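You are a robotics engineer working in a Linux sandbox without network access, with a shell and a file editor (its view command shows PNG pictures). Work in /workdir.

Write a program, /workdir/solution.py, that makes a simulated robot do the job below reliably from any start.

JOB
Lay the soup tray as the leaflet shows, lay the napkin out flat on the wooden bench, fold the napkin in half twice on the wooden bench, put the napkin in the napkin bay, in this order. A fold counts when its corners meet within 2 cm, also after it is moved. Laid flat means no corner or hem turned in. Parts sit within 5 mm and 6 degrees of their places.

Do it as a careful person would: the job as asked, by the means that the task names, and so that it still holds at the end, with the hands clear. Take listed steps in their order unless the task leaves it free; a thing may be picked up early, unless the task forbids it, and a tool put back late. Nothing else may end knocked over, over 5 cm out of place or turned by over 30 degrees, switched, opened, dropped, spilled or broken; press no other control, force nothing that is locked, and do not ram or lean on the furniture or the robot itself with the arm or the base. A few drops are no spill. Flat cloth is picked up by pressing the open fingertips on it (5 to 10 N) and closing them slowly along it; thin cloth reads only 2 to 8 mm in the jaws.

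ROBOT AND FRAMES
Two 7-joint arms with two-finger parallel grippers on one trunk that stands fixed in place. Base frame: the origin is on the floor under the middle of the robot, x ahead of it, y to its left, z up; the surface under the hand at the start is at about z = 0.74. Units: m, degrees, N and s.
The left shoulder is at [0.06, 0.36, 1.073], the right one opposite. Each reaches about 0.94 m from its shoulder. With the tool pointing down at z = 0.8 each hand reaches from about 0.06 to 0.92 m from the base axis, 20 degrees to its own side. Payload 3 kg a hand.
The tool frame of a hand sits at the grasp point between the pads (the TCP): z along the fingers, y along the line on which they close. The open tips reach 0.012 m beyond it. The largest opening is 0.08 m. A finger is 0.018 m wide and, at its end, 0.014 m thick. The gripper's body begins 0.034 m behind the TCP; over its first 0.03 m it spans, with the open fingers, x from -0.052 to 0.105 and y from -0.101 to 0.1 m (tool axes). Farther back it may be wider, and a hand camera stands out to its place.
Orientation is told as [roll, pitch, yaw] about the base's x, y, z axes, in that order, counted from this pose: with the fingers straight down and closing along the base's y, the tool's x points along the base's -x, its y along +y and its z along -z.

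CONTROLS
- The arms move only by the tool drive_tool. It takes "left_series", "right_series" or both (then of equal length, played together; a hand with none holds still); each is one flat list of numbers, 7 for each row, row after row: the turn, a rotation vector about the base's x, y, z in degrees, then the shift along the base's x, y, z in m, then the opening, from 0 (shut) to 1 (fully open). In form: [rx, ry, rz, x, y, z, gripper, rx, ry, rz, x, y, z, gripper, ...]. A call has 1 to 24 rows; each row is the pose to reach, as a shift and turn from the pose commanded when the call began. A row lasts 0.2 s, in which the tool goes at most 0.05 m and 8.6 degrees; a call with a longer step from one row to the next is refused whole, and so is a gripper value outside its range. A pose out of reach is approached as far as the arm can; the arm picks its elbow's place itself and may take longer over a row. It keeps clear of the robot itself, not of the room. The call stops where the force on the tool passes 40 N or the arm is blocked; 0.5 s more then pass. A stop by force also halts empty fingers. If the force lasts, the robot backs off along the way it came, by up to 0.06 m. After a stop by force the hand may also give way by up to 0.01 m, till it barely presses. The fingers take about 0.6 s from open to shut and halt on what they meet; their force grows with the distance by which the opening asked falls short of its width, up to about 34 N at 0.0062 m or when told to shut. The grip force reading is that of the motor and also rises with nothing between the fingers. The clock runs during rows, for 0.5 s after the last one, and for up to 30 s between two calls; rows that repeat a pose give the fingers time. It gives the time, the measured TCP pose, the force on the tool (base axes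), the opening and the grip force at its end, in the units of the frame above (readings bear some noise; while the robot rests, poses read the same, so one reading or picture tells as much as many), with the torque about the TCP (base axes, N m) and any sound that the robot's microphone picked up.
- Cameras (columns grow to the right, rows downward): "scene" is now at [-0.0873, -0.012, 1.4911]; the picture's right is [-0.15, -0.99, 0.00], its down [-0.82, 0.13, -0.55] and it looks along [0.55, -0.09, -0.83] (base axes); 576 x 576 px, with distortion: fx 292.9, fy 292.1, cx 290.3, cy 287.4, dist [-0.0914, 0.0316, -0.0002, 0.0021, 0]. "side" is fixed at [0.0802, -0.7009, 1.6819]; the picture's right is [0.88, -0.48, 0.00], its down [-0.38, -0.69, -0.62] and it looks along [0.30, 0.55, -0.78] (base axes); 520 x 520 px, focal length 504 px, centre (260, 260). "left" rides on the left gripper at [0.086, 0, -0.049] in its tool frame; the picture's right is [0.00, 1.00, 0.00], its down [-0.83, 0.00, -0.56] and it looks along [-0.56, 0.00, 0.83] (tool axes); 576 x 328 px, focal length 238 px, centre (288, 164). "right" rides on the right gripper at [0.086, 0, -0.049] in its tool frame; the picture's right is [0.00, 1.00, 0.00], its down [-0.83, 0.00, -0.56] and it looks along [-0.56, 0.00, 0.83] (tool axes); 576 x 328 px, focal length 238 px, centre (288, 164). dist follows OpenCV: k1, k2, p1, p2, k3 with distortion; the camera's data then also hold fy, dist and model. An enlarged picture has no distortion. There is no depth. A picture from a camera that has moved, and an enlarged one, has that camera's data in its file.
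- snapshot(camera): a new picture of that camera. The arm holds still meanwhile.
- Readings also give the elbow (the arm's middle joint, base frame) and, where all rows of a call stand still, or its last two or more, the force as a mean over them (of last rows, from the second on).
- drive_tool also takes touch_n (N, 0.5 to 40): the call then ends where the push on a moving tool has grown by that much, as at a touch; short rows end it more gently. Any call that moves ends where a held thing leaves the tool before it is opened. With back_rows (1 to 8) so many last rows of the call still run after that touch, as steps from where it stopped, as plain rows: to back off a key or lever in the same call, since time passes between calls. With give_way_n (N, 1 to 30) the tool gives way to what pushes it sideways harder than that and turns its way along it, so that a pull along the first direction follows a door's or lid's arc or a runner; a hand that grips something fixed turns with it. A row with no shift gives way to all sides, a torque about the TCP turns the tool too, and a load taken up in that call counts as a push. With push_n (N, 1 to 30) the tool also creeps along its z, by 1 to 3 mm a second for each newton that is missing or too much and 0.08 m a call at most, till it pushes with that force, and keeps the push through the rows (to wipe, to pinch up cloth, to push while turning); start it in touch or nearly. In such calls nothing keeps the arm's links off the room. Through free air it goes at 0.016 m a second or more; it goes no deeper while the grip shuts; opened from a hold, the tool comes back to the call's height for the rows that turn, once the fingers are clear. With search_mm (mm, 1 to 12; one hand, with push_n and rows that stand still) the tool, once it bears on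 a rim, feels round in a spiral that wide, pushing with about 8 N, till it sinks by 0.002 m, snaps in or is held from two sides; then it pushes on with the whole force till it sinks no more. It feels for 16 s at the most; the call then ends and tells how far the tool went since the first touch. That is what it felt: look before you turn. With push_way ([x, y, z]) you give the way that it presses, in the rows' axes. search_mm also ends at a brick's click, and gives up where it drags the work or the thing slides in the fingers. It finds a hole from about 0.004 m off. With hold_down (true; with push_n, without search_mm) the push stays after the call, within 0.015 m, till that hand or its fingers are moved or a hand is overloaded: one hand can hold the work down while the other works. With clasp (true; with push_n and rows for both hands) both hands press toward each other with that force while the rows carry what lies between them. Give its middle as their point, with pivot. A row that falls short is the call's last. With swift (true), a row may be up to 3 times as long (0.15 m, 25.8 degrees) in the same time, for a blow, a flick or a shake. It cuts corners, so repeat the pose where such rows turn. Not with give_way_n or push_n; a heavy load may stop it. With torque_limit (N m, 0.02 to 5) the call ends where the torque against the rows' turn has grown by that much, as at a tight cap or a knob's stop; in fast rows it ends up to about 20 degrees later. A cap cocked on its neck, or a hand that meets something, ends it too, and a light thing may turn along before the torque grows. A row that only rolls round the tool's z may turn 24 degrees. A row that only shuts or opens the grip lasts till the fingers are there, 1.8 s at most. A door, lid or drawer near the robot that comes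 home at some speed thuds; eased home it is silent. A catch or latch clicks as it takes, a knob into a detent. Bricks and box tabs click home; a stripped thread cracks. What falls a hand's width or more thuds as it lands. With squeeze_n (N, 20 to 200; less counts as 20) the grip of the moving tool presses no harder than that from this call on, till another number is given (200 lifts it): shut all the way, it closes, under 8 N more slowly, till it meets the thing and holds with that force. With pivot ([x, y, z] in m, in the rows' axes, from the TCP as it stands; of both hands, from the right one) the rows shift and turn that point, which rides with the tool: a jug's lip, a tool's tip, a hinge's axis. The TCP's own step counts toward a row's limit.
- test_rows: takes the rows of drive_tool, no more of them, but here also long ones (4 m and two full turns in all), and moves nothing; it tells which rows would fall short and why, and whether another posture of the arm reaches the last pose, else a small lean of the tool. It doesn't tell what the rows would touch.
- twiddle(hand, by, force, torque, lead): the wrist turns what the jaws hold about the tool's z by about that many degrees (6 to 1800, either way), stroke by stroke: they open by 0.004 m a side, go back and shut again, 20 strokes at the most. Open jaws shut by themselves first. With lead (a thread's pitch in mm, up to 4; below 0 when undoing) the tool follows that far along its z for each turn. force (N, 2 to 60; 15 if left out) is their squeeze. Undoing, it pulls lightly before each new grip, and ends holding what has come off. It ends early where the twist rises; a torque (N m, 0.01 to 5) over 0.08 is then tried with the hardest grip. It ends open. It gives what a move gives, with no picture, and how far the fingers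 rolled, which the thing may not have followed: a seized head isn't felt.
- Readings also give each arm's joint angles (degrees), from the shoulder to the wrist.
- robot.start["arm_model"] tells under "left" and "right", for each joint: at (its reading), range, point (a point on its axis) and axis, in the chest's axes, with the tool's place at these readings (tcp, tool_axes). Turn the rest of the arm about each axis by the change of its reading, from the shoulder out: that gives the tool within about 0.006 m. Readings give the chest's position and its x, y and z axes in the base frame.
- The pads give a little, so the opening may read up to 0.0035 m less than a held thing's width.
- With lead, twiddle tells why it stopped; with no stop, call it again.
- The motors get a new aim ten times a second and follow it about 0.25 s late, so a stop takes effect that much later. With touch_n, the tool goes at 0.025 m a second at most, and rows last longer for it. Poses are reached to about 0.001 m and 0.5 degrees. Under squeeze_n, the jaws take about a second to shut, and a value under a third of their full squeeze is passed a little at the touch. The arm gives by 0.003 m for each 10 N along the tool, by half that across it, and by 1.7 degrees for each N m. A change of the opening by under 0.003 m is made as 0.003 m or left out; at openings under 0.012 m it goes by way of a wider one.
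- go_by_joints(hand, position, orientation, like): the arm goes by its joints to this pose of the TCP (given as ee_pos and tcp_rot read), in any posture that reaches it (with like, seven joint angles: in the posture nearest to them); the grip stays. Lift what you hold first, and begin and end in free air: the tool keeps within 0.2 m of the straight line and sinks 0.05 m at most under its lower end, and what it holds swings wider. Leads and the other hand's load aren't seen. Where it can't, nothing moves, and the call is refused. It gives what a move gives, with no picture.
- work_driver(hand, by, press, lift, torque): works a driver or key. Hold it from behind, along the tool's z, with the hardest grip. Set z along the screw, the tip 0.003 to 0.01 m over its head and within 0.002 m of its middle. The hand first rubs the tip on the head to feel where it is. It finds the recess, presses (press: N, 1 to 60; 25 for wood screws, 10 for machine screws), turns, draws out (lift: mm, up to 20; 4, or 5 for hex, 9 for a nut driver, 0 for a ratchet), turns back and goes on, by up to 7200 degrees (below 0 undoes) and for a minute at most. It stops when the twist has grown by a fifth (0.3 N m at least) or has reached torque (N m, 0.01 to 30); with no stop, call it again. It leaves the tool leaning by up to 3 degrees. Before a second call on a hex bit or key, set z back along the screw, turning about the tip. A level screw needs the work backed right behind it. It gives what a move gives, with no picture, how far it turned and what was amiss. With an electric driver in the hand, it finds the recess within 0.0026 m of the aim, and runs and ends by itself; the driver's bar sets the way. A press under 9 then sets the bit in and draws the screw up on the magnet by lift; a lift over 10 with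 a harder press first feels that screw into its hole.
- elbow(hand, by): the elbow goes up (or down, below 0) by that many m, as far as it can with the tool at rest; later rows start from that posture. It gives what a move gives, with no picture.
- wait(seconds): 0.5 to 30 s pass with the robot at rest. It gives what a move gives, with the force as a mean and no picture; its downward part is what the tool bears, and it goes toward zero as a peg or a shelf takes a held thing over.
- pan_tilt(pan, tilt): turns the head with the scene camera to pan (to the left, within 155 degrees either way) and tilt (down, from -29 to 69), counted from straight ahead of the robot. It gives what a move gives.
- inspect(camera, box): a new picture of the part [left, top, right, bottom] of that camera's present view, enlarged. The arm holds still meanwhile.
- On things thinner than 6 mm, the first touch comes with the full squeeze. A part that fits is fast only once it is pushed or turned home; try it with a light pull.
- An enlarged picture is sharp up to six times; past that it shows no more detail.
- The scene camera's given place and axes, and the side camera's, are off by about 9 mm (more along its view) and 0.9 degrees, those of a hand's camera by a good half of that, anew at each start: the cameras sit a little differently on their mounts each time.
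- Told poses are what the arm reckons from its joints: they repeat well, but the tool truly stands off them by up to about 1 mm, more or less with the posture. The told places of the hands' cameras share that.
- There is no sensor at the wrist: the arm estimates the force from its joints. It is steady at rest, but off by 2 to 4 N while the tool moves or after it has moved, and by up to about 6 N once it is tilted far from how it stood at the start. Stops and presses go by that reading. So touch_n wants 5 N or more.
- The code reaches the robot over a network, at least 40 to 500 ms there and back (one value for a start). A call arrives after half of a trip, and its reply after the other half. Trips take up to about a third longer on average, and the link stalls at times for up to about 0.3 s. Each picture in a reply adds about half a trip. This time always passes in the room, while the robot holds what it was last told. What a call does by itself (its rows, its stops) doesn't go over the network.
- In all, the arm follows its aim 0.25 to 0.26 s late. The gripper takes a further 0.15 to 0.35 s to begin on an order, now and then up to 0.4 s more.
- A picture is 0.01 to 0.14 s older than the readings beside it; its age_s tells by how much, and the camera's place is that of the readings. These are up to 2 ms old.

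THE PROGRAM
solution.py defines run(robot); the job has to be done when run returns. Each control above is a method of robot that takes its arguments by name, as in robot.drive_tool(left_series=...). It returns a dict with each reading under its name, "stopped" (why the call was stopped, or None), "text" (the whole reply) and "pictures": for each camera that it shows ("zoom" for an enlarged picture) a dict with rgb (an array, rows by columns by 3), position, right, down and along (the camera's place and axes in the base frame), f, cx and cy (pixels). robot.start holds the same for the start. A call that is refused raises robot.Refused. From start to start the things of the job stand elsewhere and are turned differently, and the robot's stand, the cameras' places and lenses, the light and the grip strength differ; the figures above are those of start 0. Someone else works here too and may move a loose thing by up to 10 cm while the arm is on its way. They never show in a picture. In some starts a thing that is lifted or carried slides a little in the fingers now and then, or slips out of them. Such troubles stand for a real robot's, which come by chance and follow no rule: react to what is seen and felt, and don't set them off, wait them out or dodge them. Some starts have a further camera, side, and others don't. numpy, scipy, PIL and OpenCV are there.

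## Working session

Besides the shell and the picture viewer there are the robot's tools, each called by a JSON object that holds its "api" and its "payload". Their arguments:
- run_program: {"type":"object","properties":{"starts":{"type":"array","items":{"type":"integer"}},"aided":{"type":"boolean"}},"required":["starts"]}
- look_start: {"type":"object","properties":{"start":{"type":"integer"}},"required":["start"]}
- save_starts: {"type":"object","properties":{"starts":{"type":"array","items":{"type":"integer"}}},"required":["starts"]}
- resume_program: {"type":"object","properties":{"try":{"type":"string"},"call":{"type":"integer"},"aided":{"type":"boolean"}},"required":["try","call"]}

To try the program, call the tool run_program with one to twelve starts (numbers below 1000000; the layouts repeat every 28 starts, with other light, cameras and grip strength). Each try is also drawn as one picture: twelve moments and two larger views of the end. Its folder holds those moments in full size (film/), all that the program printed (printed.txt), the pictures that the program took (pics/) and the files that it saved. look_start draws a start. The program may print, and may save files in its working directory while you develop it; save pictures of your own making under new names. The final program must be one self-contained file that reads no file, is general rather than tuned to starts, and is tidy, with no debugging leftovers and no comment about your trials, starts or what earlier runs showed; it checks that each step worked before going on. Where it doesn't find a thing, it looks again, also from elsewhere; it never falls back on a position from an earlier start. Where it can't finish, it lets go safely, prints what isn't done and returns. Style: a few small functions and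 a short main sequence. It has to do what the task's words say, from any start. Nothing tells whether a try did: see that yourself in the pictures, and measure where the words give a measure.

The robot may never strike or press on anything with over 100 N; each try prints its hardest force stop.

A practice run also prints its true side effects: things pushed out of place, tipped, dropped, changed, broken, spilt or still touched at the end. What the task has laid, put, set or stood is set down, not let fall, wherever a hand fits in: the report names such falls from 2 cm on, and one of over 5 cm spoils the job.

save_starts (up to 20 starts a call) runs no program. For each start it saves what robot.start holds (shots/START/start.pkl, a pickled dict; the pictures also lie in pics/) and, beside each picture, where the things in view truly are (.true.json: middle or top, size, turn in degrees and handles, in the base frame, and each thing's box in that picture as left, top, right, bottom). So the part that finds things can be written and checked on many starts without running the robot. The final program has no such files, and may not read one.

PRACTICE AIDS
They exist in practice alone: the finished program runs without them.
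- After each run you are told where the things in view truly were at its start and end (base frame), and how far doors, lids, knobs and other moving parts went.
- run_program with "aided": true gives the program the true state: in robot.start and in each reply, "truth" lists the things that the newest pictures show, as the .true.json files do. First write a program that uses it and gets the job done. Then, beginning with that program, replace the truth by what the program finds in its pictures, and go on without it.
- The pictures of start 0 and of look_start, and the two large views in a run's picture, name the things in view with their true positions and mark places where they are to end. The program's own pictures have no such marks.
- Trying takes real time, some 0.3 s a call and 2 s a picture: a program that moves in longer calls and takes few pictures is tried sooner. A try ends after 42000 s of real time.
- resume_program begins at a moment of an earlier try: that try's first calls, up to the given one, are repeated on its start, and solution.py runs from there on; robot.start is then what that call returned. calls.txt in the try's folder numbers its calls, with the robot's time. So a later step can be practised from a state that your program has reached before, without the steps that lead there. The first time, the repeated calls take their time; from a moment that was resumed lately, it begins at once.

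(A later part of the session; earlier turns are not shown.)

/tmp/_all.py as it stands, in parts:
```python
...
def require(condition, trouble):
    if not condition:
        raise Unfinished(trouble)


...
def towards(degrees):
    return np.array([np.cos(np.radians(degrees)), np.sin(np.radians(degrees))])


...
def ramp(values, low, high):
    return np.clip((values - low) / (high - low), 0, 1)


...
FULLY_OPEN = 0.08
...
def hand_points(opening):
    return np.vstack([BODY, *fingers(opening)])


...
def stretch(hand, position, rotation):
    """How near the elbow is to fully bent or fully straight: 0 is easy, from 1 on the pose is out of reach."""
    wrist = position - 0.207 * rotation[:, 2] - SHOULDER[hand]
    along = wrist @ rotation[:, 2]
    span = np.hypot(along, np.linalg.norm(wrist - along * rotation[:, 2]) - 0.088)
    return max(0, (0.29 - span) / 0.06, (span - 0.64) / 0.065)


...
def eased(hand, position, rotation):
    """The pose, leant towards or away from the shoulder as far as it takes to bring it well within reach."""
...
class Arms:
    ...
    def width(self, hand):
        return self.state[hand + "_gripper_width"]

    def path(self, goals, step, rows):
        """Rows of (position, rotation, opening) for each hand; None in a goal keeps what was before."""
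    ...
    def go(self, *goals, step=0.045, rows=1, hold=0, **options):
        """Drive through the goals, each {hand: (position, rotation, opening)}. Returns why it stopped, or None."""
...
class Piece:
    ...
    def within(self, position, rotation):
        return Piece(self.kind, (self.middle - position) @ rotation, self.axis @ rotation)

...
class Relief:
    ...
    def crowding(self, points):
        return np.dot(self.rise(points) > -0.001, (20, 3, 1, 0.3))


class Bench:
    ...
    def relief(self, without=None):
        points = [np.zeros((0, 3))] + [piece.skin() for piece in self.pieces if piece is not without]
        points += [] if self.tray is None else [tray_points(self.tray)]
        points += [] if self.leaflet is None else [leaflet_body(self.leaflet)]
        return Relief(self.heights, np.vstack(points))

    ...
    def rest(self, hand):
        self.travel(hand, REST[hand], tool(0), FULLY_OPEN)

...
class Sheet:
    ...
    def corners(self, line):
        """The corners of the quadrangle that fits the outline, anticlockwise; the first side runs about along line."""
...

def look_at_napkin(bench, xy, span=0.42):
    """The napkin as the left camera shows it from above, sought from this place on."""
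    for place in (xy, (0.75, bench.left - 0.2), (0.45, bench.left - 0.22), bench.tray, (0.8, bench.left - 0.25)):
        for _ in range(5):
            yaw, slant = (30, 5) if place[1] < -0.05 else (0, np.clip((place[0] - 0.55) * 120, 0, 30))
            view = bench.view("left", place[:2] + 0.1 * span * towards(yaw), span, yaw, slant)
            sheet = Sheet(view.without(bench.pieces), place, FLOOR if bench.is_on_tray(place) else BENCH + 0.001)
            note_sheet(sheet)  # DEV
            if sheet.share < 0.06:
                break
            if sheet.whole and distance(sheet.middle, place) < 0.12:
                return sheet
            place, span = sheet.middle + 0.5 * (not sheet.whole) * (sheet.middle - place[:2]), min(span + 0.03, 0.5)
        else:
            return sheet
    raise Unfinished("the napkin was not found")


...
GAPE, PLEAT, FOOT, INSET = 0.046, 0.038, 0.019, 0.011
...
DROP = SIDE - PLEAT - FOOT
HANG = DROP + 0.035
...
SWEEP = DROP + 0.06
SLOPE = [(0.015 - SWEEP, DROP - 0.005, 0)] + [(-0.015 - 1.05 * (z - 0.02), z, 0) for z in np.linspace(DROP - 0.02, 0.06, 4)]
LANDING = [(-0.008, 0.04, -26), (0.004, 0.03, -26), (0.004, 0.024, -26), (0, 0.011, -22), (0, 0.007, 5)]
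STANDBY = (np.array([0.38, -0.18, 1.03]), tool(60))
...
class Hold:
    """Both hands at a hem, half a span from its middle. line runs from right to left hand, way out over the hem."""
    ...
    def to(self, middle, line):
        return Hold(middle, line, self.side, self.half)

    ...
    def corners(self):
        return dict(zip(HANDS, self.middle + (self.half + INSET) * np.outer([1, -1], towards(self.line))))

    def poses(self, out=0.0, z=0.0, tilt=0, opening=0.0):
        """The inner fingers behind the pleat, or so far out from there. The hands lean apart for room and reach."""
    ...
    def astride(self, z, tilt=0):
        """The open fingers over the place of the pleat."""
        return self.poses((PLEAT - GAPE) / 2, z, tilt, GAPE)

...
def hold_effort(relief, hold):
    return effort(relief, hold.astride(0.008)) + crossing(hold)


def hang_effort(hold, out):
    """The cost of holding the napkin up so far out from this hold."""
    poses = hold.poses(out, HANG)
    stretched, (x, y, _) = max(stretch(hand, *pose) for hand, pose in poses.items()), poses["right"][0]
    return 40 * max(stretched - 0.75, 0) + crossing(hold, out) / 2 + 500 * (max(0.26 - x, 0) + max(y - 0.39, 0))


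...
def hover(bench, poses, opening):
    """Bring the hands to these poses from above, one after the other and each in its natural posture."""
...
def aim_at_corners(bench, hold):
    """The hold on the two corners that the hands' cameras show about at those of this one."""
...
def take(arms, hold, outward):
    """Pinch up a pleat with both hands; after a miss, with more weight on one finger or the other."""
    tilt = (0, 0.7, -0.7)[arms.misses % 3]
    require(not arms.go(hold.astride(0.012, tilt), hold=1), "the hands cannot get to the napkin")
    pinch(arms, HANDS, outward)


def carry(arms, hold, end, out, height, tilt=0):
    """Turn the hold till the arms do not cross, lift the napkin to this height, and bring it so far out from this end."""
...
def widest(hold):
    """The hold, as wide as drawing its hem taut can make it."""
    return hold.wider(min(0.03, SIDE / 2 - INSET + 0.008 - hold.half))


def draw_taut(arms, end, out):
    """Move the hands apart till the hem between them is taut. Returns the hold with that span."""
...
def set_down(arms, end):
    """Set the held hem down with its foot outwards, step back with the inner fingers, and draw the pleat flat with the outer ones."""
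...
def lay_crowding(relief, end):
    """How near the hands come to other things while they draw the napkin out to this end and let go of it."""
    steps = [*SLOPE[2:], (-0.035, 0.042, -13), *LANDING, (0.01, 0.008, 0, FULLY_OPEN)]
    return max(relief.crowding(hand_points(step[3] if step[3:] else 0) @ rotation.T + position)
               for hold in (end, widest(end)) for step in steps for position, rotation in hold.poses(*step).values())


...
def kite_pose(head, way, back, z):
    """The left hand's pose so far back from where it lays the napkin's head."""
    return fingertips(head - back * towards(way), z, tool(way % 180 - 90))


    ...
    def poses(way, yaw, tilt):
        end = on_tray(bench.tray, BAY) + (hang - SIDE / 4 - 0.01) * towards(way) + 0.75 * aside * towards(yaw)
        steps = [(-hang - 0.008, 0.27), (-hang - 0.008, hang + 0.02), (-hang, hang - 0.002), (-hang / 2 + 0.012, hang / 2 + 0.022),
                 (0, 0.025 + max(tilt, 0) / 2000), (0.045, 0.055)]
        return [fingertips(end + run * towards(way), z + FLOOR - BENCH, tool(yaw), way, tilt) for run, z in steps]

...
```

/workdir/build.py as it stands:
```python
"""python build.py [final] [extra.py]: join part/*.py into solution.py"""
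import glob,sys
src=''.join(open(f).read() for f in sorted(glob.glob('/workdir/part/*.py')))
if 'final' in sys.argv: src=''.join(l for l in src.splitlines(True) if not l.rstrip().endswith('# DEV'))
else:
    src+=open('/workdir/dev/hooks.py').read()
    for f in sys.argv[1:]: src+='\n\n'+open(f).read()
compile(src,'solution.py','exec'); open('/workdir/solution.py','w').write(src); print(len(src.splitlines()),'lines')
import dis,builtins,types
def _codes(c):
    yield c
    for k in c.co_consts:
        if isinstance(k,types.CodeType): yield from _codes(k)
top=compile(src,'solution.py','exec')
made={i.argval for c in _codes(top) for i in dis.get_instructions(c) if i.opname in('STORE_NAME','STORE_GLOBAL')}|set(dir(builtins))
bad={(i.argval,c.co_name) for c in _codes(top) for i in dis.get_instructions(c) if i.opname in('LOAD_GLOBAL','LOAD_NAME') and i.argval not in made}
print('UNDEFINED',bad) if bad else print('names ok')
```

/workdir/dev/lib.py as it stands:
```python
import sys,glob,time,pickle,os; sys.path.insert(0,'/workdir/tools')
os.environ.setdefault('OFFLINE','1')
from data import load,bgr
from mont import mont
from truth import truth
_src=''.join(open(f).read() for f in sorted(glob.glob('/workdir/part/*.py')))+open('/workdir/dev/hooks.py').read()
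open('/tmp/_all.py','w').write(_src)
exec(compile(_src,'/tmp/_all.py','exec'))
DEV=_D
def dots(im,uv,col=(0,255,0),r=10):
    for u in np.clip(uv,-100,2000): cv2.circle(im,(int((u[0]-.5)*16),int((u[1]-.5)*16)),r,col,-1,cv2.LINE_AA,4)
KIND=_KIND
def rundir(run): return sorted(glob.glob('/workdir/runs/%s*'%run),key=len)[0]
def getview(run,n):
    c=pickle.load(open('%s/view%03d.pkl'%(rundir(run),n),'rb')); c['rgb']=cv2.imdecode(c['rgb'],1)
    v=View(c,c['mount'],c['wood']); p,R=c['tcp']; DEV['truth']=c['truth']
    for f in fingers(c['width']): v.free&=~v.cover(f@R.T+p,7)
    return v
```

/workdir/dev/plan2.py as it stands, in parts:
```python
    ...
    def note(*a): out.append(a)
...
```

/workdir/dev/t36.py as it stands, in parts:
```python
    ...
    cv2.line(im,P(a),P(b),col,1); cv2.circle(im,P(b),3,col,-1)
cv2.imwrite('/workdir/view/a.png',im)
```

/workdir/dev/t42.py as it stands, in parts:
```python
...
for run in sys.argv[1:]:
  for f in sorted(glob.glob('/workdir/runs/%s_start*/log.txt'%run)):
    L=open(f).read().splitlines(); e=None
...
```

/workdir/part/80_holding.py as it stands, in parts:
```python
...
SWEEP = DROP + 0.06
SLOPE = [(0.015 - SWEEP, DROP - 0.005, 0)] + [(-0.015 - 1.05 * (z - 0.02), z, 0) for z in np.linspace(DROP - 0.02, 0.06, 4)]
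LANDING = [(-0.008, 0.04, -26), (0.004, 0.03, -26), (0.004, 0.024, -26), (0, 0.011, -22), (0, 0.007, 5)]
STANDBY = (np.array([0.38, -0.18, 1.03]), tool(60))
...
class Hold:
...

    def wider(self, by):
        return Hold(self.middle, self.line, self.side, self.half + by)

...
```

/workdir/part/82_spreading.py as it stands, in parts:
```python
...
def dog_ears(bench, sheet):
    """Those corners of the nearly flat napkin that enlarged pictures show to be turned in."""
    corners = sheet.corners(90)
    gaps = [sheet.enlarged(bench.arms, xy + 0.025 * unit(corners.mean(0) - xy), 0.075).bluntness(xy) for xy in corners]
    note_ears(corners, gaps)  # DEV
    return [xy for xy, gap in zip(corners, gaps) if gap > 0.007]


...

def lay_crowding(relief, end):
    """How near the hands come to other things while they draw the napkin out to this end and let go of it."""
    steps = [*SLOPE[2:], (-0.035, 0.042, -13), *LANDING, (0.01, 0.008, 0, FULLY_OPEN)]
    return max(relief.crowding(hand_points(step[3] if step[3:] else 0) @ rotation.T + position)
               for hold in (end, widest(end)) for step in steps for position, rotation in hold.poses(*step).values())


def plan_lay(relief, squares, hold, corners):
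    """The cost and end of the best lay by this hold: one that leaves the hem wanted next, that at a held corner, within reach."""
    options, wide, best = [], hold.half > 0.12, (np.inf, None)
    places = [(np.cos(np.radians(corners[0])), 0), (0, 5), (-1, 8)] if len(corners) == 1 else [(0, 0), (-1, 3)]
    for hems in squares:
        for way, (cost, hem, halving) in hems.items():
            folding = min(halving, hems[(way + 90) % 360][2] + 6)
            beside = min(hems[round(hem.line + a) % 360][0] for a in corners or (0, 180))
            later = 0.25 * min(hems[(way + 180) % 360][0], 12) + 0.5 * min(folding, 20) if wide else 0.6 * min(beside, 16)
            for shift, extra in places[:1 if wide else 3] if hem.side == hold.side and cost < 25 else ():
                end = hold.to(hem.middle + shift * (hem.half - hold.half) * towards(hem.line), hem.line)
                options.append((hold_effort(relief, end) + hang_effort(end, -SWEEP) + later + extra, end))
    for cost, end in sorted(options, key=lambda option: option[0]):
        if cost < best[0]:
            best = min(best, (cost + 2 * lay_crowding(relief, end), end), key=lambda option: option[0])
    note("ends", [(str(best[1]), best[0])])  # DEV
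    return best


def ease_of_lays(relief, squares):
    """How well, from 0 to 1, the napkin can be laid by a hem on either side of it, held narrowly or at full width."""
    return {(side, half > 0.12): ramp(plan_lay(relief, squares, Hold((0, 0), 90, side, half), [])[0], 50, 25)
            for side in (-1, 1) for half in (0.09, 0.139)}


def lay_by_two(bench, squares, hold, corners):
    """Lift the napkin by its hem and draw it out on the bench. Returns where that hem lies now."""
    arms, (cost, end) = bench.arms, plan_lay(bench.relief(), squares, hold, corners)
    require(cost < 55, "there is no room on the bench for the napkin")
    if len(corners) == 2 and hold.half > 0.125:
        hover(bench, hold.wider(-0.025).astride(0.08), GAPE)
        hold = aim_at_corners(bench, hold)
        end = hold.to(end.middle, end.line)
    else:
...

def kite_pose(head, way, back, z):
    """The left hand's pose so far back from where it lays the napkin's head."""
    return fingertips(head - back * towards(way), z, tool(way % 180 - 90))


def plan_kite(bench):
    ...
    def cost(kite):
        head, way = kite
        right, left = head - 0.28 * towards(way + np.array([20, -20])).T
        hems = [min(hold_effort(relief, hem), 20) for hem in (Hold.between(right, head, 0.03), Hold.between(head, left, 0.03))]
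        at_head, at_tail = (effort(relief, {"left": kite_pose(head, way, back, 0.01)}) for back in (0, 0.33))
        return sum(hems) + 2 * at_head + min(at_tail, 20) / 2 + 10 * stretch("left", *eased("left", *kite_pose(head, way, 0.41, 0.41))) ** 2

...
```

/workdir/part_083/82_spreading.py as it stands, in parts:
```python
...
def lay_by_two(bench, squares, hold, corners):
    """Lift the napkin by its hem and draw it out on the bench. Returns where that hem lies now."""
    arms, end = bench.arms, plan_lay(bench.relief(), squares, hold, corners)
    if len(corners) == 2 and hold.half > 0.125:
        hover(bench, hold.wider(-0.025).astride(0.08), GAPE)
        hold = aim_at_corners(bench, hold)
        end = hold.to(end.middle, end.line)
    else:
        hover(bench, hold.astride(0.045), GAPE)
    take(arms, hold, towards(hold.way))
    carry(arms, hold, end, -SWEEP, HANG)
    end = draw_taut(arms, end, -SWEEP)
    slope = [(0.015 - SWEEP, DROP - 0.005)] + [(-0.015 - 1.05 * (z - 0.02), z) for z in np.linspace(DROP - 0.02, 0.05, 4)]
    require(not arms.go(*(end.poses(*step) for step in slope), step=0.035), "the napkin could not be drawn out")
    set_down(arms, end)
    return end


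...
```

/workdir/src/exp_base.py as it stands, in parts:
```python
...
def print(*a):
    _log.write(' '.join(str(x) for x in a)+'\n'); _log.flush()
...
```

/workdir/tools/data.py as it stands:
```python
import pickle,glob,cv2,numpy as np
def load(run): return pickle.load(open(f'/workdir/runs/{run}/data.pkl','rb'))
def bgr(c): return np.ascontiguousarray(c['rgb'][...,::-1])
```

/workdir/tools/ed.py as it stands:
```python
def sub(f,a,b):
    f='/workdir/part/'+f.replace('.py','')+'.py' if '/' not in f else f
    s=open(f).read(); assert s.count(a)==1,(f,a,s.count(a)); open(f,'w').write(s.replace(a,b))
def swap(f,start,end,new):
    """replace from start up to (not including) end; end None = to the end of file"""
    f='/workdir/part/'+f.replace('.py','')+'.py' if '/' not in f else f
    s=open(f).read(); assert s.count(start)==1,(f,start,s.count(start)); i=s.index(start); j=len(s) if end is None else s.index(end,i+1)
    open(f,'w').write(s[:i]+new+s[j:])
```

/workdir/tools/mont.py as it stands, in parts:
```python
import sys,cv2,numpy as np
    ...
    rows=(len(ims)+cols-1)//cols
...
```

```bash
cd /workdir; python - <<'E'
import sys; sys.path.insert(0,'/workdir/tools')
from ed import *
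sub('80_holding','for z in np.linspace(DROP - 0.02, 0.06, 4)]','for z in np.linspace(DROP - 0.02, 0.05, 4)]')
sub('80_holding','LANDING = [(-0.008, 0.04, -26), (0.004, 0.03, -26), (0.004, 0.024, -26), (0, 0.011, -22), (0, 0.007, 5)]','LANDING = [(-0.008, 0.032, -20), (0, 0.022, -20), (0, 0.011, -20), (0, 0.007, 5)]')
sub('80_holding','''    def wider(self, by):''','''    def within(self, hem, shift):
        """This hold on that wider one: at its right end (shift -1), in its middle (0) or at its left end (1)."""
        return self.to(hem.middle + shift * (hem.half - self.half) * towards(hem.line), hem.line)

    def wider(self, by):''')
swap('82_spreading','def lay_crowding','def kite_pose','''def lay_crowding(relief, end):
    """How near the hands come to other things while they draw the napkin out to this end and let go of it."""
    steps = [*SLOPE[2:], (-0.03, 0.04, -10), *LANDING, (0.01, 0.008, 0, FULLY_OPEN)]
    return max(relief.crowding(hand_points(step[3] if step[3:] else 0) @ rotation.T + position)
               for step in steps for position, rotation in end.poses(*step).values())


def plan_lay(relief, squares, hold, corners):
    """The cost and place of the best lay by this hold: one that leaves the hem wanted next, that at a held corner, within reach."""
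    options, wide, best = [], hold.half > 0.12, (np.inf, None)
    shifts = [(np.cos(np.radians(corners[0])), 0), (0, 5), (-1, 8)] if len(corners) == 1 else [(0, 0), (-1, 3)]
    for hems in squares:
        for way, (cost, hem, halving) in hems.items():
            folding = min(halving, hems[(way + 90) % 360][2] + 6)
            beside = min(hems[round(hem.line + a) % 360][0] for a in corners or (0, 180))
            later = 0.25 * min(hems[(way + 180) % 360][0], 12) + 0.5 * min(folding, 20) if wide else 0.6 * min(beside, 16)
            for shift, extra in shifts[:1 if wide else 3] if hem.side == hold.side and cost < 25 else ():
                end = hold.within(hem, shift)
                options.append((hold_effort(relief, end) + hang_effort(end, -SWEEP) + later + extra, (hem, shift)))
    for cost, place in sorted(options, key=lambda option: option[0]):
        if cost < best[0]:
            cost += 2 * max(lay_crowding(relief, end.within(*place)) for end in (hold, widest(hold)))
            best = min(best, (cost, place), key=lambda option: option[0])
    note("ends", [(best[1] and str(hold.within(*best[1])), best[0])])  # DEV
    return best


def ease_of_lays(relief, squares):
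    """How well, from 0 to 1, the napkin can be laid by a hem on either side of it, held narrowly or at full width."""
    return {(side, half > 0.12): ramp(plan_lay(relief, squares, Hold((0, 0), 90, side, half), [])[0], 50, 25)
            for side in (-1, 1) for half in (0.09, 0.139)}


def lay_by_two(bench, squares, hold, corners):
    """Lift the napkin by its hem and draw it out on the bench. Returns where that hem lies now."""
    arms, (cost, place) = bench.arms, plan_lay(bench.relief(), squares, hold, corners)
    require(cost < 55, "there is no room on the bench for the napkin")
    if len(corners) == 2 and hold.half > 0.125:
        hover(bench, hold.wider(-0.025).astride(0.08), GAPE)
        hold = aim_at_corners(bench, hold)
    else:
        hover(bench, hold.astride(0.045), GAPE)
    take(arms, hold, towards(hold.way))
    carry(arms, hold, hold.within(*place), -SWEEP, HANG)
    end = draw_taut(arms, hold.within(*place), -SWEEP).within(*place)
    require(not arms.go(*(end.poses(*step) for step in SLOPE), step=0.035), "the napkin could not be drawn out")
    set_down(arms, end)
    return end


''')
sub('82_spreading','''        return sum(hems) + 2 * at_head + min(at_tail, 20) / 2 + 10 * stretch("left", *eased("left", *kite_pose(head, way, 0.41, 0.41))) ** 2''','''        hanging = stretch("left", *eased("left", *kite_pose(head, way, 0.41, 0.41)))
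        return sum(hems) + 2 * at_head + min(at_tail, 20) / 2 + 10 * hanging ** 2 + 6 * (way < 180)''')
sub('82_spreading','if gap > 0.007]','if gap > 0.009]')
E
cat dev/plan2.py; for r in 081 083 088; do for d in runs/${r}_start*; do grep -E "^(strip|quarter|laid|STAGE [123])" $d/log.txt | sed -E 's/ NAP open [0-9.]+//; s/ K .*//' | paste -sd' ' | sed -E 's/ (strip|quarter|laid)/\n\1/g' | sed "s/^/${d#runs/} /"; done; done | python -c "
import sys,re,numpy as np
rows={'strip':[], 'quarter':[], 'laid':[]}
for l in sys.stdin:
    m=re.match(r'(\S+) (\w+) \[(.*?)\] (\S+) STAGE . t=\S+ top (\S+) d \[(.*?)\]',l)
    if not m: continue
    s=(np.array(m[3].split(),float)*1000).round().astype(int); d=np.array(m[6].split(','),int)
    g=sorted(d)[1] if m[2]=='strip' else d.max()
    rows[m[2]].append((g,m[1][:3]+m[1][9:],s.tolist(),m[4],m[5]))
for k,v in rows.items():
    print(k)
    for r in sorted(v): print('  ',*r)
"
```

```text
exec(open('/workdir/dev/lib.py').read())
def true_bench(s):
    T={t['name']:t for t in truth(s)}
    b=Bench(None); tr,lf,be=T['soup tray'],T['tray leaflet'],T['wooden bench']
    b.tray=np.r_[tr['centre'][:2],tr['yaw']]; b.leaflet=np.r_[lf['centre'][:2]-.0965*towards(lf['yaw']+90),lf['yaw']+90]
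    b.front=be['top'][0]-.40; b.left=be['top'][1]+.69
    for step in LAYING: b.pieces.append(place_of(b,step))
    return b
if __name__=='__main__':
  for s in map(int,sys.argv[1:]):
    os.environ['OFFLINE']='0'
    b=true_bench(s); t=time.time(); sq=survey(b); print('== %d front %.2f left %.2f tray'%(s,b.front,b.left),b.tray.round(2),len(sq),'%.1fs'%(time.time()-t))
    os.environ['OFFLINE']='1'
    os.environ['OFFLINE']='0'; out=[]
    _n=note
    def note(*a): out.append(a)
    for side in (-1,1):
        for half,c in ((.06,[]),(.08,[0]),(.08,[180]),(.14,[0,180])): plan_lay(b.relief(),sq,Hold((0,0),90,side,half),c)[1]
    print('   ',*['%s,%s,L%s/%.1f'%(*[v[:4] for v in a[1][0][0][2:].replace(']','').split()[:3]],a[1][0][1]) for a in out]); out=[]
    plan_kite(b); print('    kite',_fmt(out[0][1:]),'t %.1f'%(time.time()-t)); note=_n
strip
   5 0833 [301, 153, 305, 146] 0.5031 0.750
   6 0819 [298, 153, 307, 148] 0.5098 0.756
   6 0833 [303, 152, 302, 151] 0.5144 0.755
   6 0882 [309, 150, 309, 157] 0.5292 0.753
   8 0812 [305, 153, 306, 153] 0.5267 0.757
   8 0831 [308, 152, 306, 154] 0.5275 0.753
   8 08312 [307, 154, 306, 152] 0.5261 0.753
   9 08315 [308, 154, 304, 152] 0.5248 0.755
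   9 08320 [308, 154, 307, 153] 0.5315 0.754
   10 08320 [304, 151, 308, 153] 0.5223 0.754
   12 08315 [303, 153, 309, 154] 0.5253 0.754
   13 08123 [304, 154, 304, 152] 0.5213 0.757
   15 08114 [304, 151, 309, 149] 0.5125 0.757
   15 0818 [303, 146, 306, 155] 0.5153 0.757
   15 08321 [309, 150, 303, 147] 0.5099 0.759
   19 08320 [304, 151, 306, 152] 0.5212 0.754
   21 08320 [305, 149, 307, 152] 0.5177 0.752
   24 08119 [300, 148, 306, 155] 0.5155 0.758
   24 08322 [306, 150, 309, 149] 0.5162 0.752
   25 0837 [308, 154, 303, 151] 0.5245 0.752
   27 0830 [309, 152, 300, 151] 0.5171 0.756
   29 0833 [303, 148, 308, 151] 0.5113 0.753
   33 0830 [311, 154, 308, 151] 0.5291 0.755
   44 0812 [305, 151, 298, 153] 0.5188 0.768
quarter
   5 0882 [156, 152, 154, 151] 0.2654 0.759
   9 0831 [152, 151, 152, 151] 0.2591 0.754
   9 08315 [154, 154, 151, 148] 0.2577 0.755
   10 08320 [158, 152, 154, 155] 0.2676 0.758
   11 08315 [155, 153, 151, 154] 0.2641 0.754
   14 0819 [155, 159, 156, 151] 0.2715 0.760
   14 0833 [150, 150, 148, 144] 0.2479 0.754
   15 0812 [155, 154, 155, 160] 0.2729 0.757
   16 08312 [155, 153, 152, 147] 0.2583 0.756
   16 08320 [155, 154, 155, 160] 0.2703 0.758
   17 08123 [154, 154, 155, 154] 0.2697 0.764
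   22 08114 [158, 155, 147, 149] 0.2601 0.770
   22 08119 [156, 155, 149, 151] 0.2611 0.774
   22 0818 [159, 165, 154, 159] 0.2841 0.771
   24 08320 [156, 151, 155, 148] 0.2619 0.762
   24 08321 [152, 160, 150, 148] 0.2614 0.762
   24 0837 [152, 152, 151, 147] 0.2562 0.753
   25 08322 [156, 154, 151, 148] 0.2616 0.768
   27 0833 [149, 152, 153, 149] 0.256 0.754
   31 0830 [159, 155, 156, 153] 0.2713 0.755
   36 0830 [161, 154, 149, 154] 0.2683 0.762
   44 0833 [153, 151, 152, 146] 0.256 0.775
   52 0812 [154, 160, 157, 148] 0.2672 0.763
   87 08320 [187, 158, 206, 145] 0.3322 0.765
laid
   6 08315 [104, 164, 132, 151] 0.08899 0.774
   6 08320 [151, 118, 160, 152] 0.08979 0.780
   8 0831 [146, 161, 154, 147] 0.0887 0.767
   9 0882 [161, 154, 149, 140] 0.08755 0.772
   10 08315 [141, 158, 155, 153] 0.08647 0.773
   11 0830 [129, 138, 154, 194] 0.09027 0.782
   11 0833 [155, 149, 154, 100] 0.09783 0.777
   15 08320 [170, 116, 143, 166] 0.09193 0.769
   16 08119 [158, 153, 156, 139] 0.08664 0.776
   16 08320 [185, 135, 148, 161] 0.1073 0.778
   17 0819 [171, 122, 147, 111] 0.09533 0.778
   17 08312 [113, 154, 155, 162] 0.09949 0.783
   17 08320 [152, 150, 155, 158] 0.09083 0.763
   17 08322 [142, 161, 145, 157] 0.08882 0.770
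   18 0833 [155, 161, 156, 135] 0.09333 0.774
   20 08123 [87, 66, 165, 67] 0.07789 0.787
   22 0833 [153, 163, 153, 123] 0.08693 0.780
   23 0837 [134, 157, 157, 152] 0.08841 0.775
   25 0812 [160, 158, 155, 125] 0.08312 0.786
   28 08114 [160, 156, 157, 132] 0.09012 0.781
   28 0818 [137, 166, 153, 176] 0.1001 0.776
   28 0830 [144, 163, 152, 150] 0.08957 0.781
   34 08321 [136, 143, 129, 194] 0.1066 0.778
   90 0812 [126, 168, 217, 145] 0.107 0.813
```

```bash
cd /workdir; for s in 7 12 1; do echo "== $s"; grep -n -m1 -B9 "TROUBLE the hands cannot get" runs/083_start$s/log.txt | cut -c1-230 | grep -v "sheet v"; done; echo; grep -n -m1 -B12 "TROUBLE the napkin could not be carried" runs/083_start22/log.txt | cut -c1-200; grep -n "def travel" -A32 part/50_bench.py; python dev/plan2.py 5 11 13 21 0 2>&1 | cut -c1-260
```

```text
== 7
== 12
== 1

755- sheet v94 share 0.248 whole 1 [0.5337 -0.1512] NAP open 0.26 top 0.769 d [15, 19, 24, 15, 22, 5] K [[478, -239, 751], [480, -224, 753], [498, -230, 753], [475, -224, 753]]
756-choice 0.035 None 4
757-by one 7.635 ([0.5137 -0.1512] 0)
758-  go t=966.0 r=2114   (l [0.5142 -0.1508 0.9096] [-0.1 0.1 -48.6] err 0.7 [-2 1.6 -0.6] 0.0396 0.1)
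759-repose refused left [0.5137 -0.1512 0.91]
760-  go t=967.9 r=2115   (l [0.5137 -0.1515 0.7755] [0.3 -0.1 -48.4] err 0.6 [-0.9 0.9 -1] 0.0396 0)
761-  go t=969.6 r=2121  {'push_n': 7} (l [0.5131 -0.1518 0.7613] [0.1 -0.2 -48.5] err 14.2 [-2.2 0.5 2.4] 0.0397 0.9)
762-  go t=970.9 r=2128  {'push_n': 9} (l [0.513 -0.1521 0.7608] [-0.2 -0.2 -48.5] err 0.6 [-1.7 2.3 9.4] 0.0396 0.4)
763-  go t=974.2 r=2147  {'push_n': 9} (l [0.514 -0.1519 0.7604] [-0.2 -0.4 -48.2] err 1.1 [-2.4 1.7 10] 0.0069 0.2)
764-  go t=975.5 r=2154   (l [0.5141 -0.1519 0.7604] [0 -0.1 -48.2] err 1 [-2.7 0.7 7.9] 0.0019 20.4)
765-  pinched (0.0019 0.08) NAP open 0.24 top 0.775 d [15, 22, 26, 16, 36, 6] K [[478, -239, 751], [481, -224, 753], [496, -208, 753], [475, -223, 753]]
766-  go t=977.9 r=2168 stopped in row 7 (right hand): the force on the tool passed its limit at 59 N (the readings are from after the stop) (hand on the other arm); the commanded pose is now the meas
767:TROUBLE the napkin could not be carried
98:    def travel(self, hand, position, rotation, opening=None):
99-        """Move over everything on the bench to this pose, or as near to it as the arm comes with ease."""
100-        for _ in range(3):
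101-            way = self.route(hand, position, rotation)
102-            stopped = self.arms.go(*({hand: (*pose, opening if k else None)} for k, pose in enumerate(way, len(way) == 1)))
103-            if not stopped or "left the tool" in stopped:
104-                return
105-            here, turned = self.arms.pose(hand)
106-            self.arms.go({hand: eased(hand, at(here, max(here[2], BENCH + 0.22)), turned)})
107-            self.arms.repose(hand, *eased(hand, at(position, max(position[2], BENCH + 0.24)), rotation))
108-        raise Unfinished(f"the {hand} arm cannot get to {np.round(position, 2)}")
109-
110-    def rest(self, hand):
111-        self.travel(hand, REST[hand], tool(0), FULLY_OPEN)
112-
113-    def look(self, hand):
114-        return self.arms.look(hand).without([self.held.moved(*self.arms.pose("right"))] if self.held else [])
115-
116-    def view(self, hand, xy, span, yaw, slant, z=BENCH):
117-        """A picture of this place from so far away, or from as near to that as the arm gets."""
118-        target = at(xy, z)
119-        position, rotation = viewpoint(target, span, yaw, slant)
120-        leans = [turn(np.cross(UP, target - SHOULDER[hand]), lean) for lean in sorted(range(-30, 31, 2), key=abs)]
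121-        pose = min(((target + lean @ (position - target), lean @ rotation) for lean in leans), key=lambda pose: max(stretch(hand, *pose), 0.74))
122-        with contextlib.suppress(Unfinished):
123-            self.travel(hand, *pose, None if self.held else FULLY_OPEN)
124-        return self.look(hand)
125-
126-    def set_tray(self, tray):
127-        """Take this for the tray's pose; what stands on it has gone along."""
128-        self.pieces = [moved_with(p, self.tray, tray) if self.is_on_tray(p.middle) else p for p in self.pieces]
129-        self.tray = tray
130-
== 5 front 0.23 left 0.59 tray [  0.42  -0.1  -95.  ] 269 1.4s
    0.61,0.31,L90/20.6 0.58,0.23,L50/25.0 0.61,0.33,L90/18.1 0.61,0.23,L50/12.7 0.41,0.45,L40/28.1 0.42,0.47,L50/19.2 0.41,0.45,L40/28.5 0.41,0.45,L40/13.8
    kite (([0.47 0.12] 240) 0.9) t 7.8
== 11 front 0.23 left 0.69 tray [  0.44   0.07 -75.  ] 311 1.5s
    0.64,0.35,L80/39.4 0.64,0.37,L80/44.4 0.64,0.37,L80/36.4 0.65,0.43,L80/32.4 0.44,0.45,L60/19.1 0.43,0.46,L60/19.0 0.43,0.46,L60/11.0 0.45,0.52,L60/9.8
    kite (([0.62 0.19] 270) 22.35) t 8.8
== 13 front 0.23 left 0.59 tray [ 0.46 -0.02 87.  ] 347 1.7s
    0.62,0.31,L90/12.6 0.62,0.33,L90/21.6 0.62,0.32,L90/11.1 0.62,0.40,L90/13.5 0.48,0.42,L60/10.7 0.46,0.38,L70/15.0 0.46,0.36,L60/9.6 0.45,0.42,L70/4.5
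    kite (([0.56 0.24] 230) 7.027) t 12.7
== 21 front 0.23 left 0.59 tray [  0.45  -0.05 100.  ] 130 0.5s
    0.65,0.29,L80/6.8 0.65,0.31,L70/15.7 0.64,0.28,L100/3.5 0.65,0.36,L80/7.3 0.48,0.39,L60/10.3 0.48,0.39,L60/15.2 0.45,0.37,L50/9.6 0.41,0.42,L70/3.4
    kite (([0.5 0.21] 240) 6.748) t 6.3
== 0 front 0.23 left 0.59 tray [  0.44  -0.11 179.  ] 267 1.0s
    0.60,0.29,L100/1.6 0.61,0.24,L60/9.6 0.61,0.26,L100/1.0 0.69,0.19,L50/3.0 0.47,0.39,L50/10.0 0.51,0.37,L0/8.0 0.45,0.39,L50/9.9 0.43,0.37,L60/3.0
    kite (([0.47 0.12] 240) 0) t 10.5
```

```bash
cd /workdir; for s in 7 12 1; do echo "== $s"; grep -n -m1 -B7 "TROUBLE.*cannot get" runs/083_start$s/log.txt | cut -c1-330 | grep -v "sheet v"; done;  grep -n -m1 -B3 "TROUBLE the napkin could not be carried" runs/083_start22/log.txt | cut -c1-500; grep -n "def route" -A26 part/50_bench.py; grep -n "^REST" part/*.py
```

```text
== 7
638-repose refused left [0.5132 -0.1809 0.98]
639-  go t=901.8 r=1879   (l [0.5077 -0.1782 0.9421] [-3.9 1.3 -37.8] err 32.7 [-1 -1.2 2.4] 0.0401 0.1)
640-  go t=902.9 r=1880   (l [0.5083 -0.177 0.9555] [-3.2 2 -37.4] err 4.7 [2.1 -1.1 -7.5] 0.0401 0.1)
641-repose refused left [0.5132 -0.1809 0.98]
642-  go t=904.4 r=1882   (l [0.5082 -0.177 0.9556] [-3.1 2.1 -37.4] err 46 [2 -1.1 -7.4] 0.0401 0.1)
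643-  go t=905.5 r=1883   (l [0.5091 -0.1765 0.9591] [-2.8 2.2 -37.3] err 1.4 [3.2 -1.5 -9.3] 0.0401 0.1)
644-repose refused left [0.5132 -0.1809 0.98]
645:TROUBLE the left arm cannot get to [ 0.51 -0.18  0.91]
== 12
807-repose refused left [0.3732 -0.129 0.98]
808-  go t=1005.4 r=2085 stopped in row 4 (left hand): the force on the tool passed its limit at 53 N (the readings are from after the stop) (hand on the other arm); the commanded pose is now the measured one  (l [0.4284 -0.102 0.9657] [-14.8 6.8 -29.3] err 82.9 [0.3 2.1 -0.8] 0.04 0)
809-  go t=1006.2 r=2085   (l [0.4305 -0.1015 0.966] [-13.1 5.5 -30.2] err 2.2 [-1.6 1.2 -0.3] 0.04 0)
810-repose refused left [0.3732 -0.129 0.98]
811-  go t=1007.9 r=2087 stopped in row 4 (left hand): the force on the tool passed its limit at 47 N (the readings are from after the stop) (hand on the other arm); the commanded pose is now the measured one  (l [0.431 -0.105 0.9541] [-14.3 4.6 -35.5] err 76.6 [1.6 1.3 -0.4] 0.04 0.1)
812-  go t=1008.7 r=2088   (l [0.4277 -0.1064 0.96] [-12.5 3.7 -36.1] err 3.6 [0.6 1 -2.1] 0.04 0)
813-repose refused left [0.3732 -0.129 0.98]
814:TROUBLE the left arm cannot get to [ 0.37 -0.13  0.91]
== 1
957-repose refused left [0.4361 -0.1322 0.98]
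958-  go t=1263.0 r=2718   (l [0.4447 -0.1276 0.9388] [-0.2 -3.8 -150] err 30.4 [-0.6 -2.1 -0.6] 0.04 0.1)
959-  go t=1263.9 r=2718   (l [0.4457 -0.1265 0.9582] [-0.7 -4.4 -149.3] err 2.3 [2.8 1.4 -5.9] 0.04 0.1)
960-repose refused left [0.4361 -0.1322 0.98]
961-  go t=1265.0 r=2720   (l [0.4462 -0.1262 0.958] [-0.7 -4.3 -149.7] err 49.4 [3 0.9 -4.1] 0.04 0.1)
962-  go t=1266.2 r=2721   (l [0.4461 -0.1267 0.959] [-0.7 -4.4 -149.6] err 1.1 [2.9 1.3 -4.2] 0.04 0)
963-repose refused left [0.4361 -0.1322 0.98]
964:TROUBLE the left arm cannot get to [ 0.44 -0.13  0.91]
764-  go t=975.5 r=2154   (l [0.5141 -0.1519 0.7604] [0 -0.1 -48.2] err 1 [-2.7 0.7 7.9] 0.0019 20.4)
765-  pinched (0.0019 0.08) NAP open 0.24 top 0.775 d [15, 22, 26, 16, 36, 6] K [[478, -239, 751], [481, -224, 753], [496, -208, 753], [475, -223, 753]]
766-  go t=977.9 r=2168 stopped in row 7 (right hand): the force on the tool passed its limit at 59 N (the readings are from after the stop) (hand on the other arm); the commanded pose is now the measured one  (l [0.5203 -0.1408 0.9667] [4.1 1 -47.3] err 350.2 [-0.8 1.9 0.4] 0.0018 20.5)
767:TROUBLE the napkin could not be carried
84:    def route(self, hand, position, rotation):
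85-        """Poses that lead up, across at the lowest safe height, and down to this pose."""
86-        relief, start = self.relief(), self.arms.pose(hand)
87-        solid = np.vstack([hand_points(self.arms.width(hand))] + ([self.held.skin()] if self.held and hand == "right" else []))
88-        yaws = [yaw_and_lean(hand, *pose)[0] for pose in (start, (position, rotation))]
89-        count = int(max(np.linalg.norm(position - start[0]) / 0.04, abs(yaws[1] - yaws[0]) / 6.5)) + 2
90-        straight = between(hand, start, (position, rotation), np.linspace(0, 1, count))
91-        level, way = BENCH, straight
92-        for _ in range(2):
93-            rises = [(p[2], relief.rise(solid @ r.T + p)[-1] + 0.015) for p, r in way]
94-            level = max([level] + [z + rise for z, rise in rises if rise > 0])
95-            way = [eased(hand, at(p, max(p[2], level)), r) for p, r in straight]
96-        return way[int(start[0][2] > level):] + [(position, rotation)] * int(position[2] < level)
97-
98-    def travel(self, hand, position, rotation, opening=None):
99-        """Move over everything on the bench to this pose, or as near to it as the arm comes with ease."""
100-        for _ in range(3):
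101-            way = self.route(hand, position, rotation)
102-            stopped = self.arms.go(*({hand: (*pose, opening if k else None)} for k, pose in enumerate(way, len(way) == 1)))
103-            if not stopped or "left the tool" in stopped:
104-                return
105-            here, turned = self.arms.pose(hand)
106-            self.arms.go({hand: eased(hand, at(here, max(here[2], BENCH + 0.22)), turned)})
107-            self.arms.repose(hand, *eased(hand, at(position, max(position[2], BENCH + 0.24)), rotation))
108-        raise Unfinished(f"the {hand} arm cannot get to {np.round(position, 2)}")
109-
110-    def rest(self, hand):
```

```bash
cd /workdir; python - <<'E'
import sys; sys.path.insert(0,'/workdir/tools')
from ed import *
sub('70_napkin','''def look_at_napkin(bench''','''def make_way(bench, xy):
    """Take the right hand well aside if the left one is to work at a place on its side."""
    if xy[1] < 0.08:
        bench.rest("right")


def look_at_napkin(bench''')
sub('70_napkin','''        for _ in range(5):
            yaw, slant''','''        for _ in range(5):
            make_way(bench, place)
            yaw, slant''')
E
cat > dev/t43.py <<'E'
exec(open('/workdir/dev/lib.py').read())
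import re,glob,pickle
tag=sys.argv[1]; ims=[]
for r in sys.argv[2:]:
  for d in sorted(glob.glob('/workdir/runs/%s_start*'%r)):
    L=open(d+'/log.txt').read().splitlines(); z=None
    for l in L:
        m=re.match(r'  zoom (\d+)',l)
        if m: z=int(m[1])
        m=re.match(r'STAGE %s t=\S+ NAP open \S+ top (\S+) d \[(.*?)\]'%tag,l)
        if m and z:
            p=pickle.load(open(d+'/view%03d.pkl'%z,'rb')); im=cv2.imdecode(p['rgb'],1)
            K=np.array(eval(l.split(' K ')[1]))/1000
            for i,k in enumerate(K):
                q=k-p['position']; u=p['cx']+p['f']*(q@p['right'])/(q@p['along']); v=p['cy']+p['f']*(q@p['down'])/(q@p['along'])
                cv2.circle(im,(int(u),int(v)),5,[(255,0,0),(0,255,0),(255,255,0),(0,255,255)][i],2)
            im=cv2.resize(im,(300,300)); cv2.putText(im,'%s %d %s'%(d.split('/')[-1].replace('_start',':'),max(eval(m[2])),m[1]),(4,18),0,.6,(255,255,255),2); ims.append(im); z=None
ims=ims[:24]
while len(ims)%6: ims.append(np.zeros_like(ims[0]))
cv2.imwrite('/workdir/view/a.png',np.vstack([np.hstack(ims[i:i+6]) for i in range(0,len(ims),6)]))
E
python dev/t43.py 3 083 088
```

```text
(no output)
```

View /workdir/view/a.png

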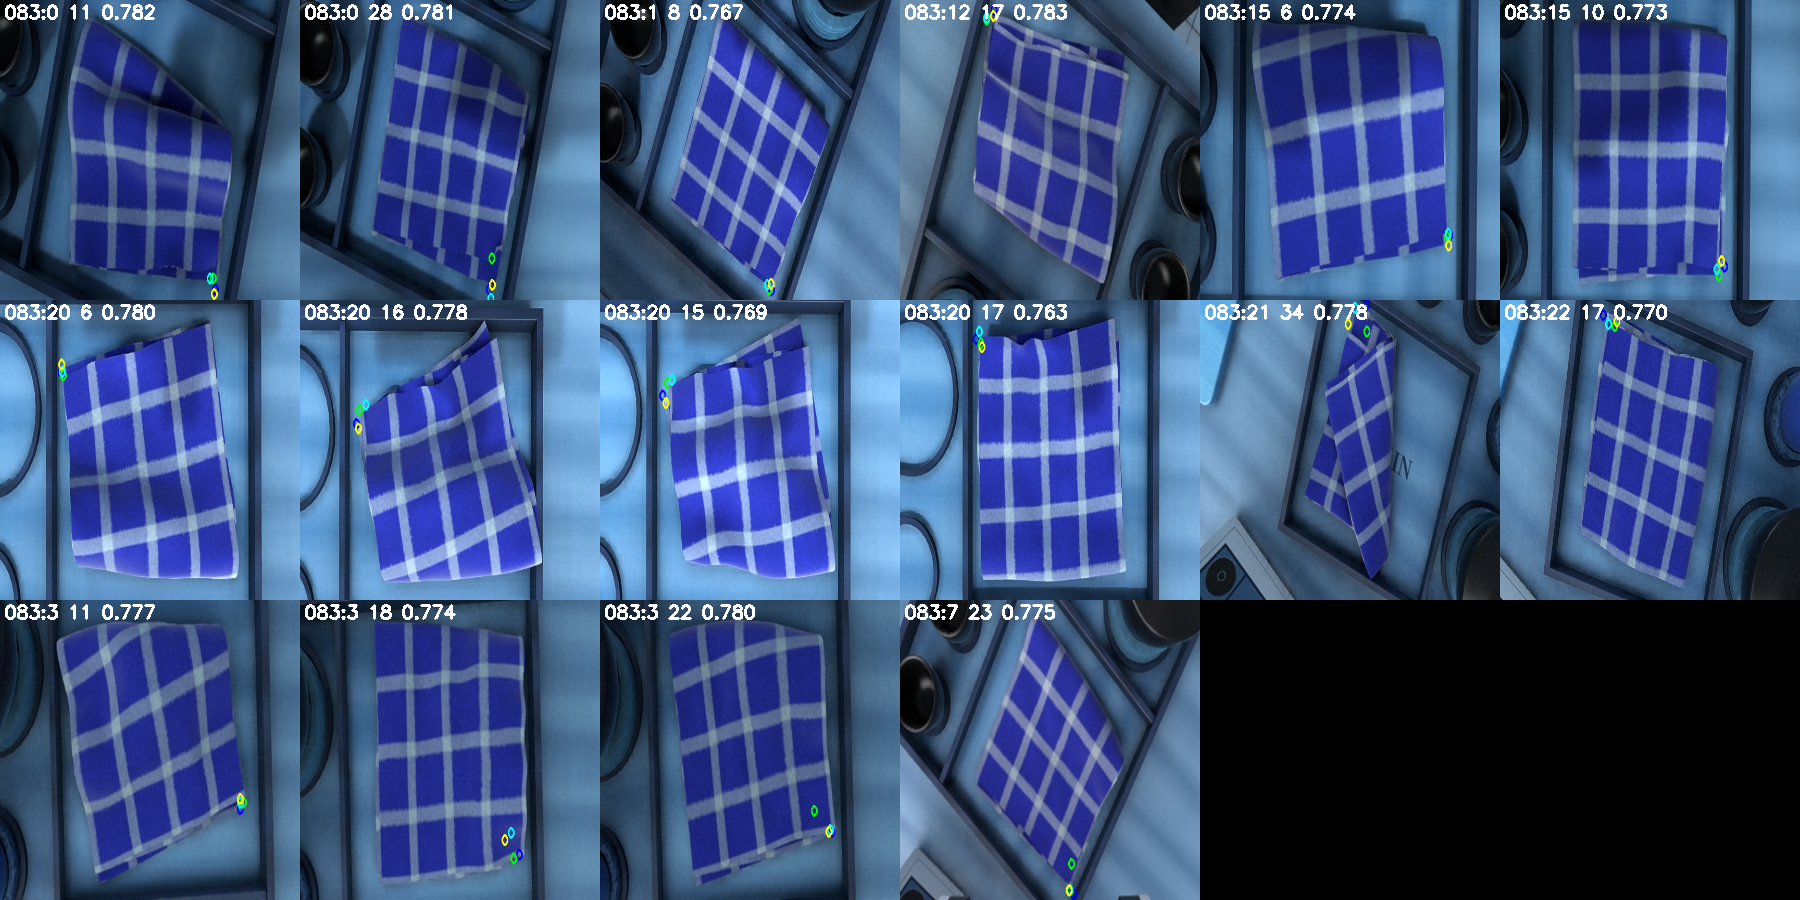

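```bash
cd /workdir
python build.py dev/full_run.py && NOREQ=1 timeout 500 python dev/mock.py 060_start3 dev/cloth_run.py | tail -3; python build.py dev/full_run.py
```

```text
2153 lines
names ok
UNFINISHED the napkin could not be laid flat
ok 796 calls 36 s; views left 1
2153 lines
names ok
```

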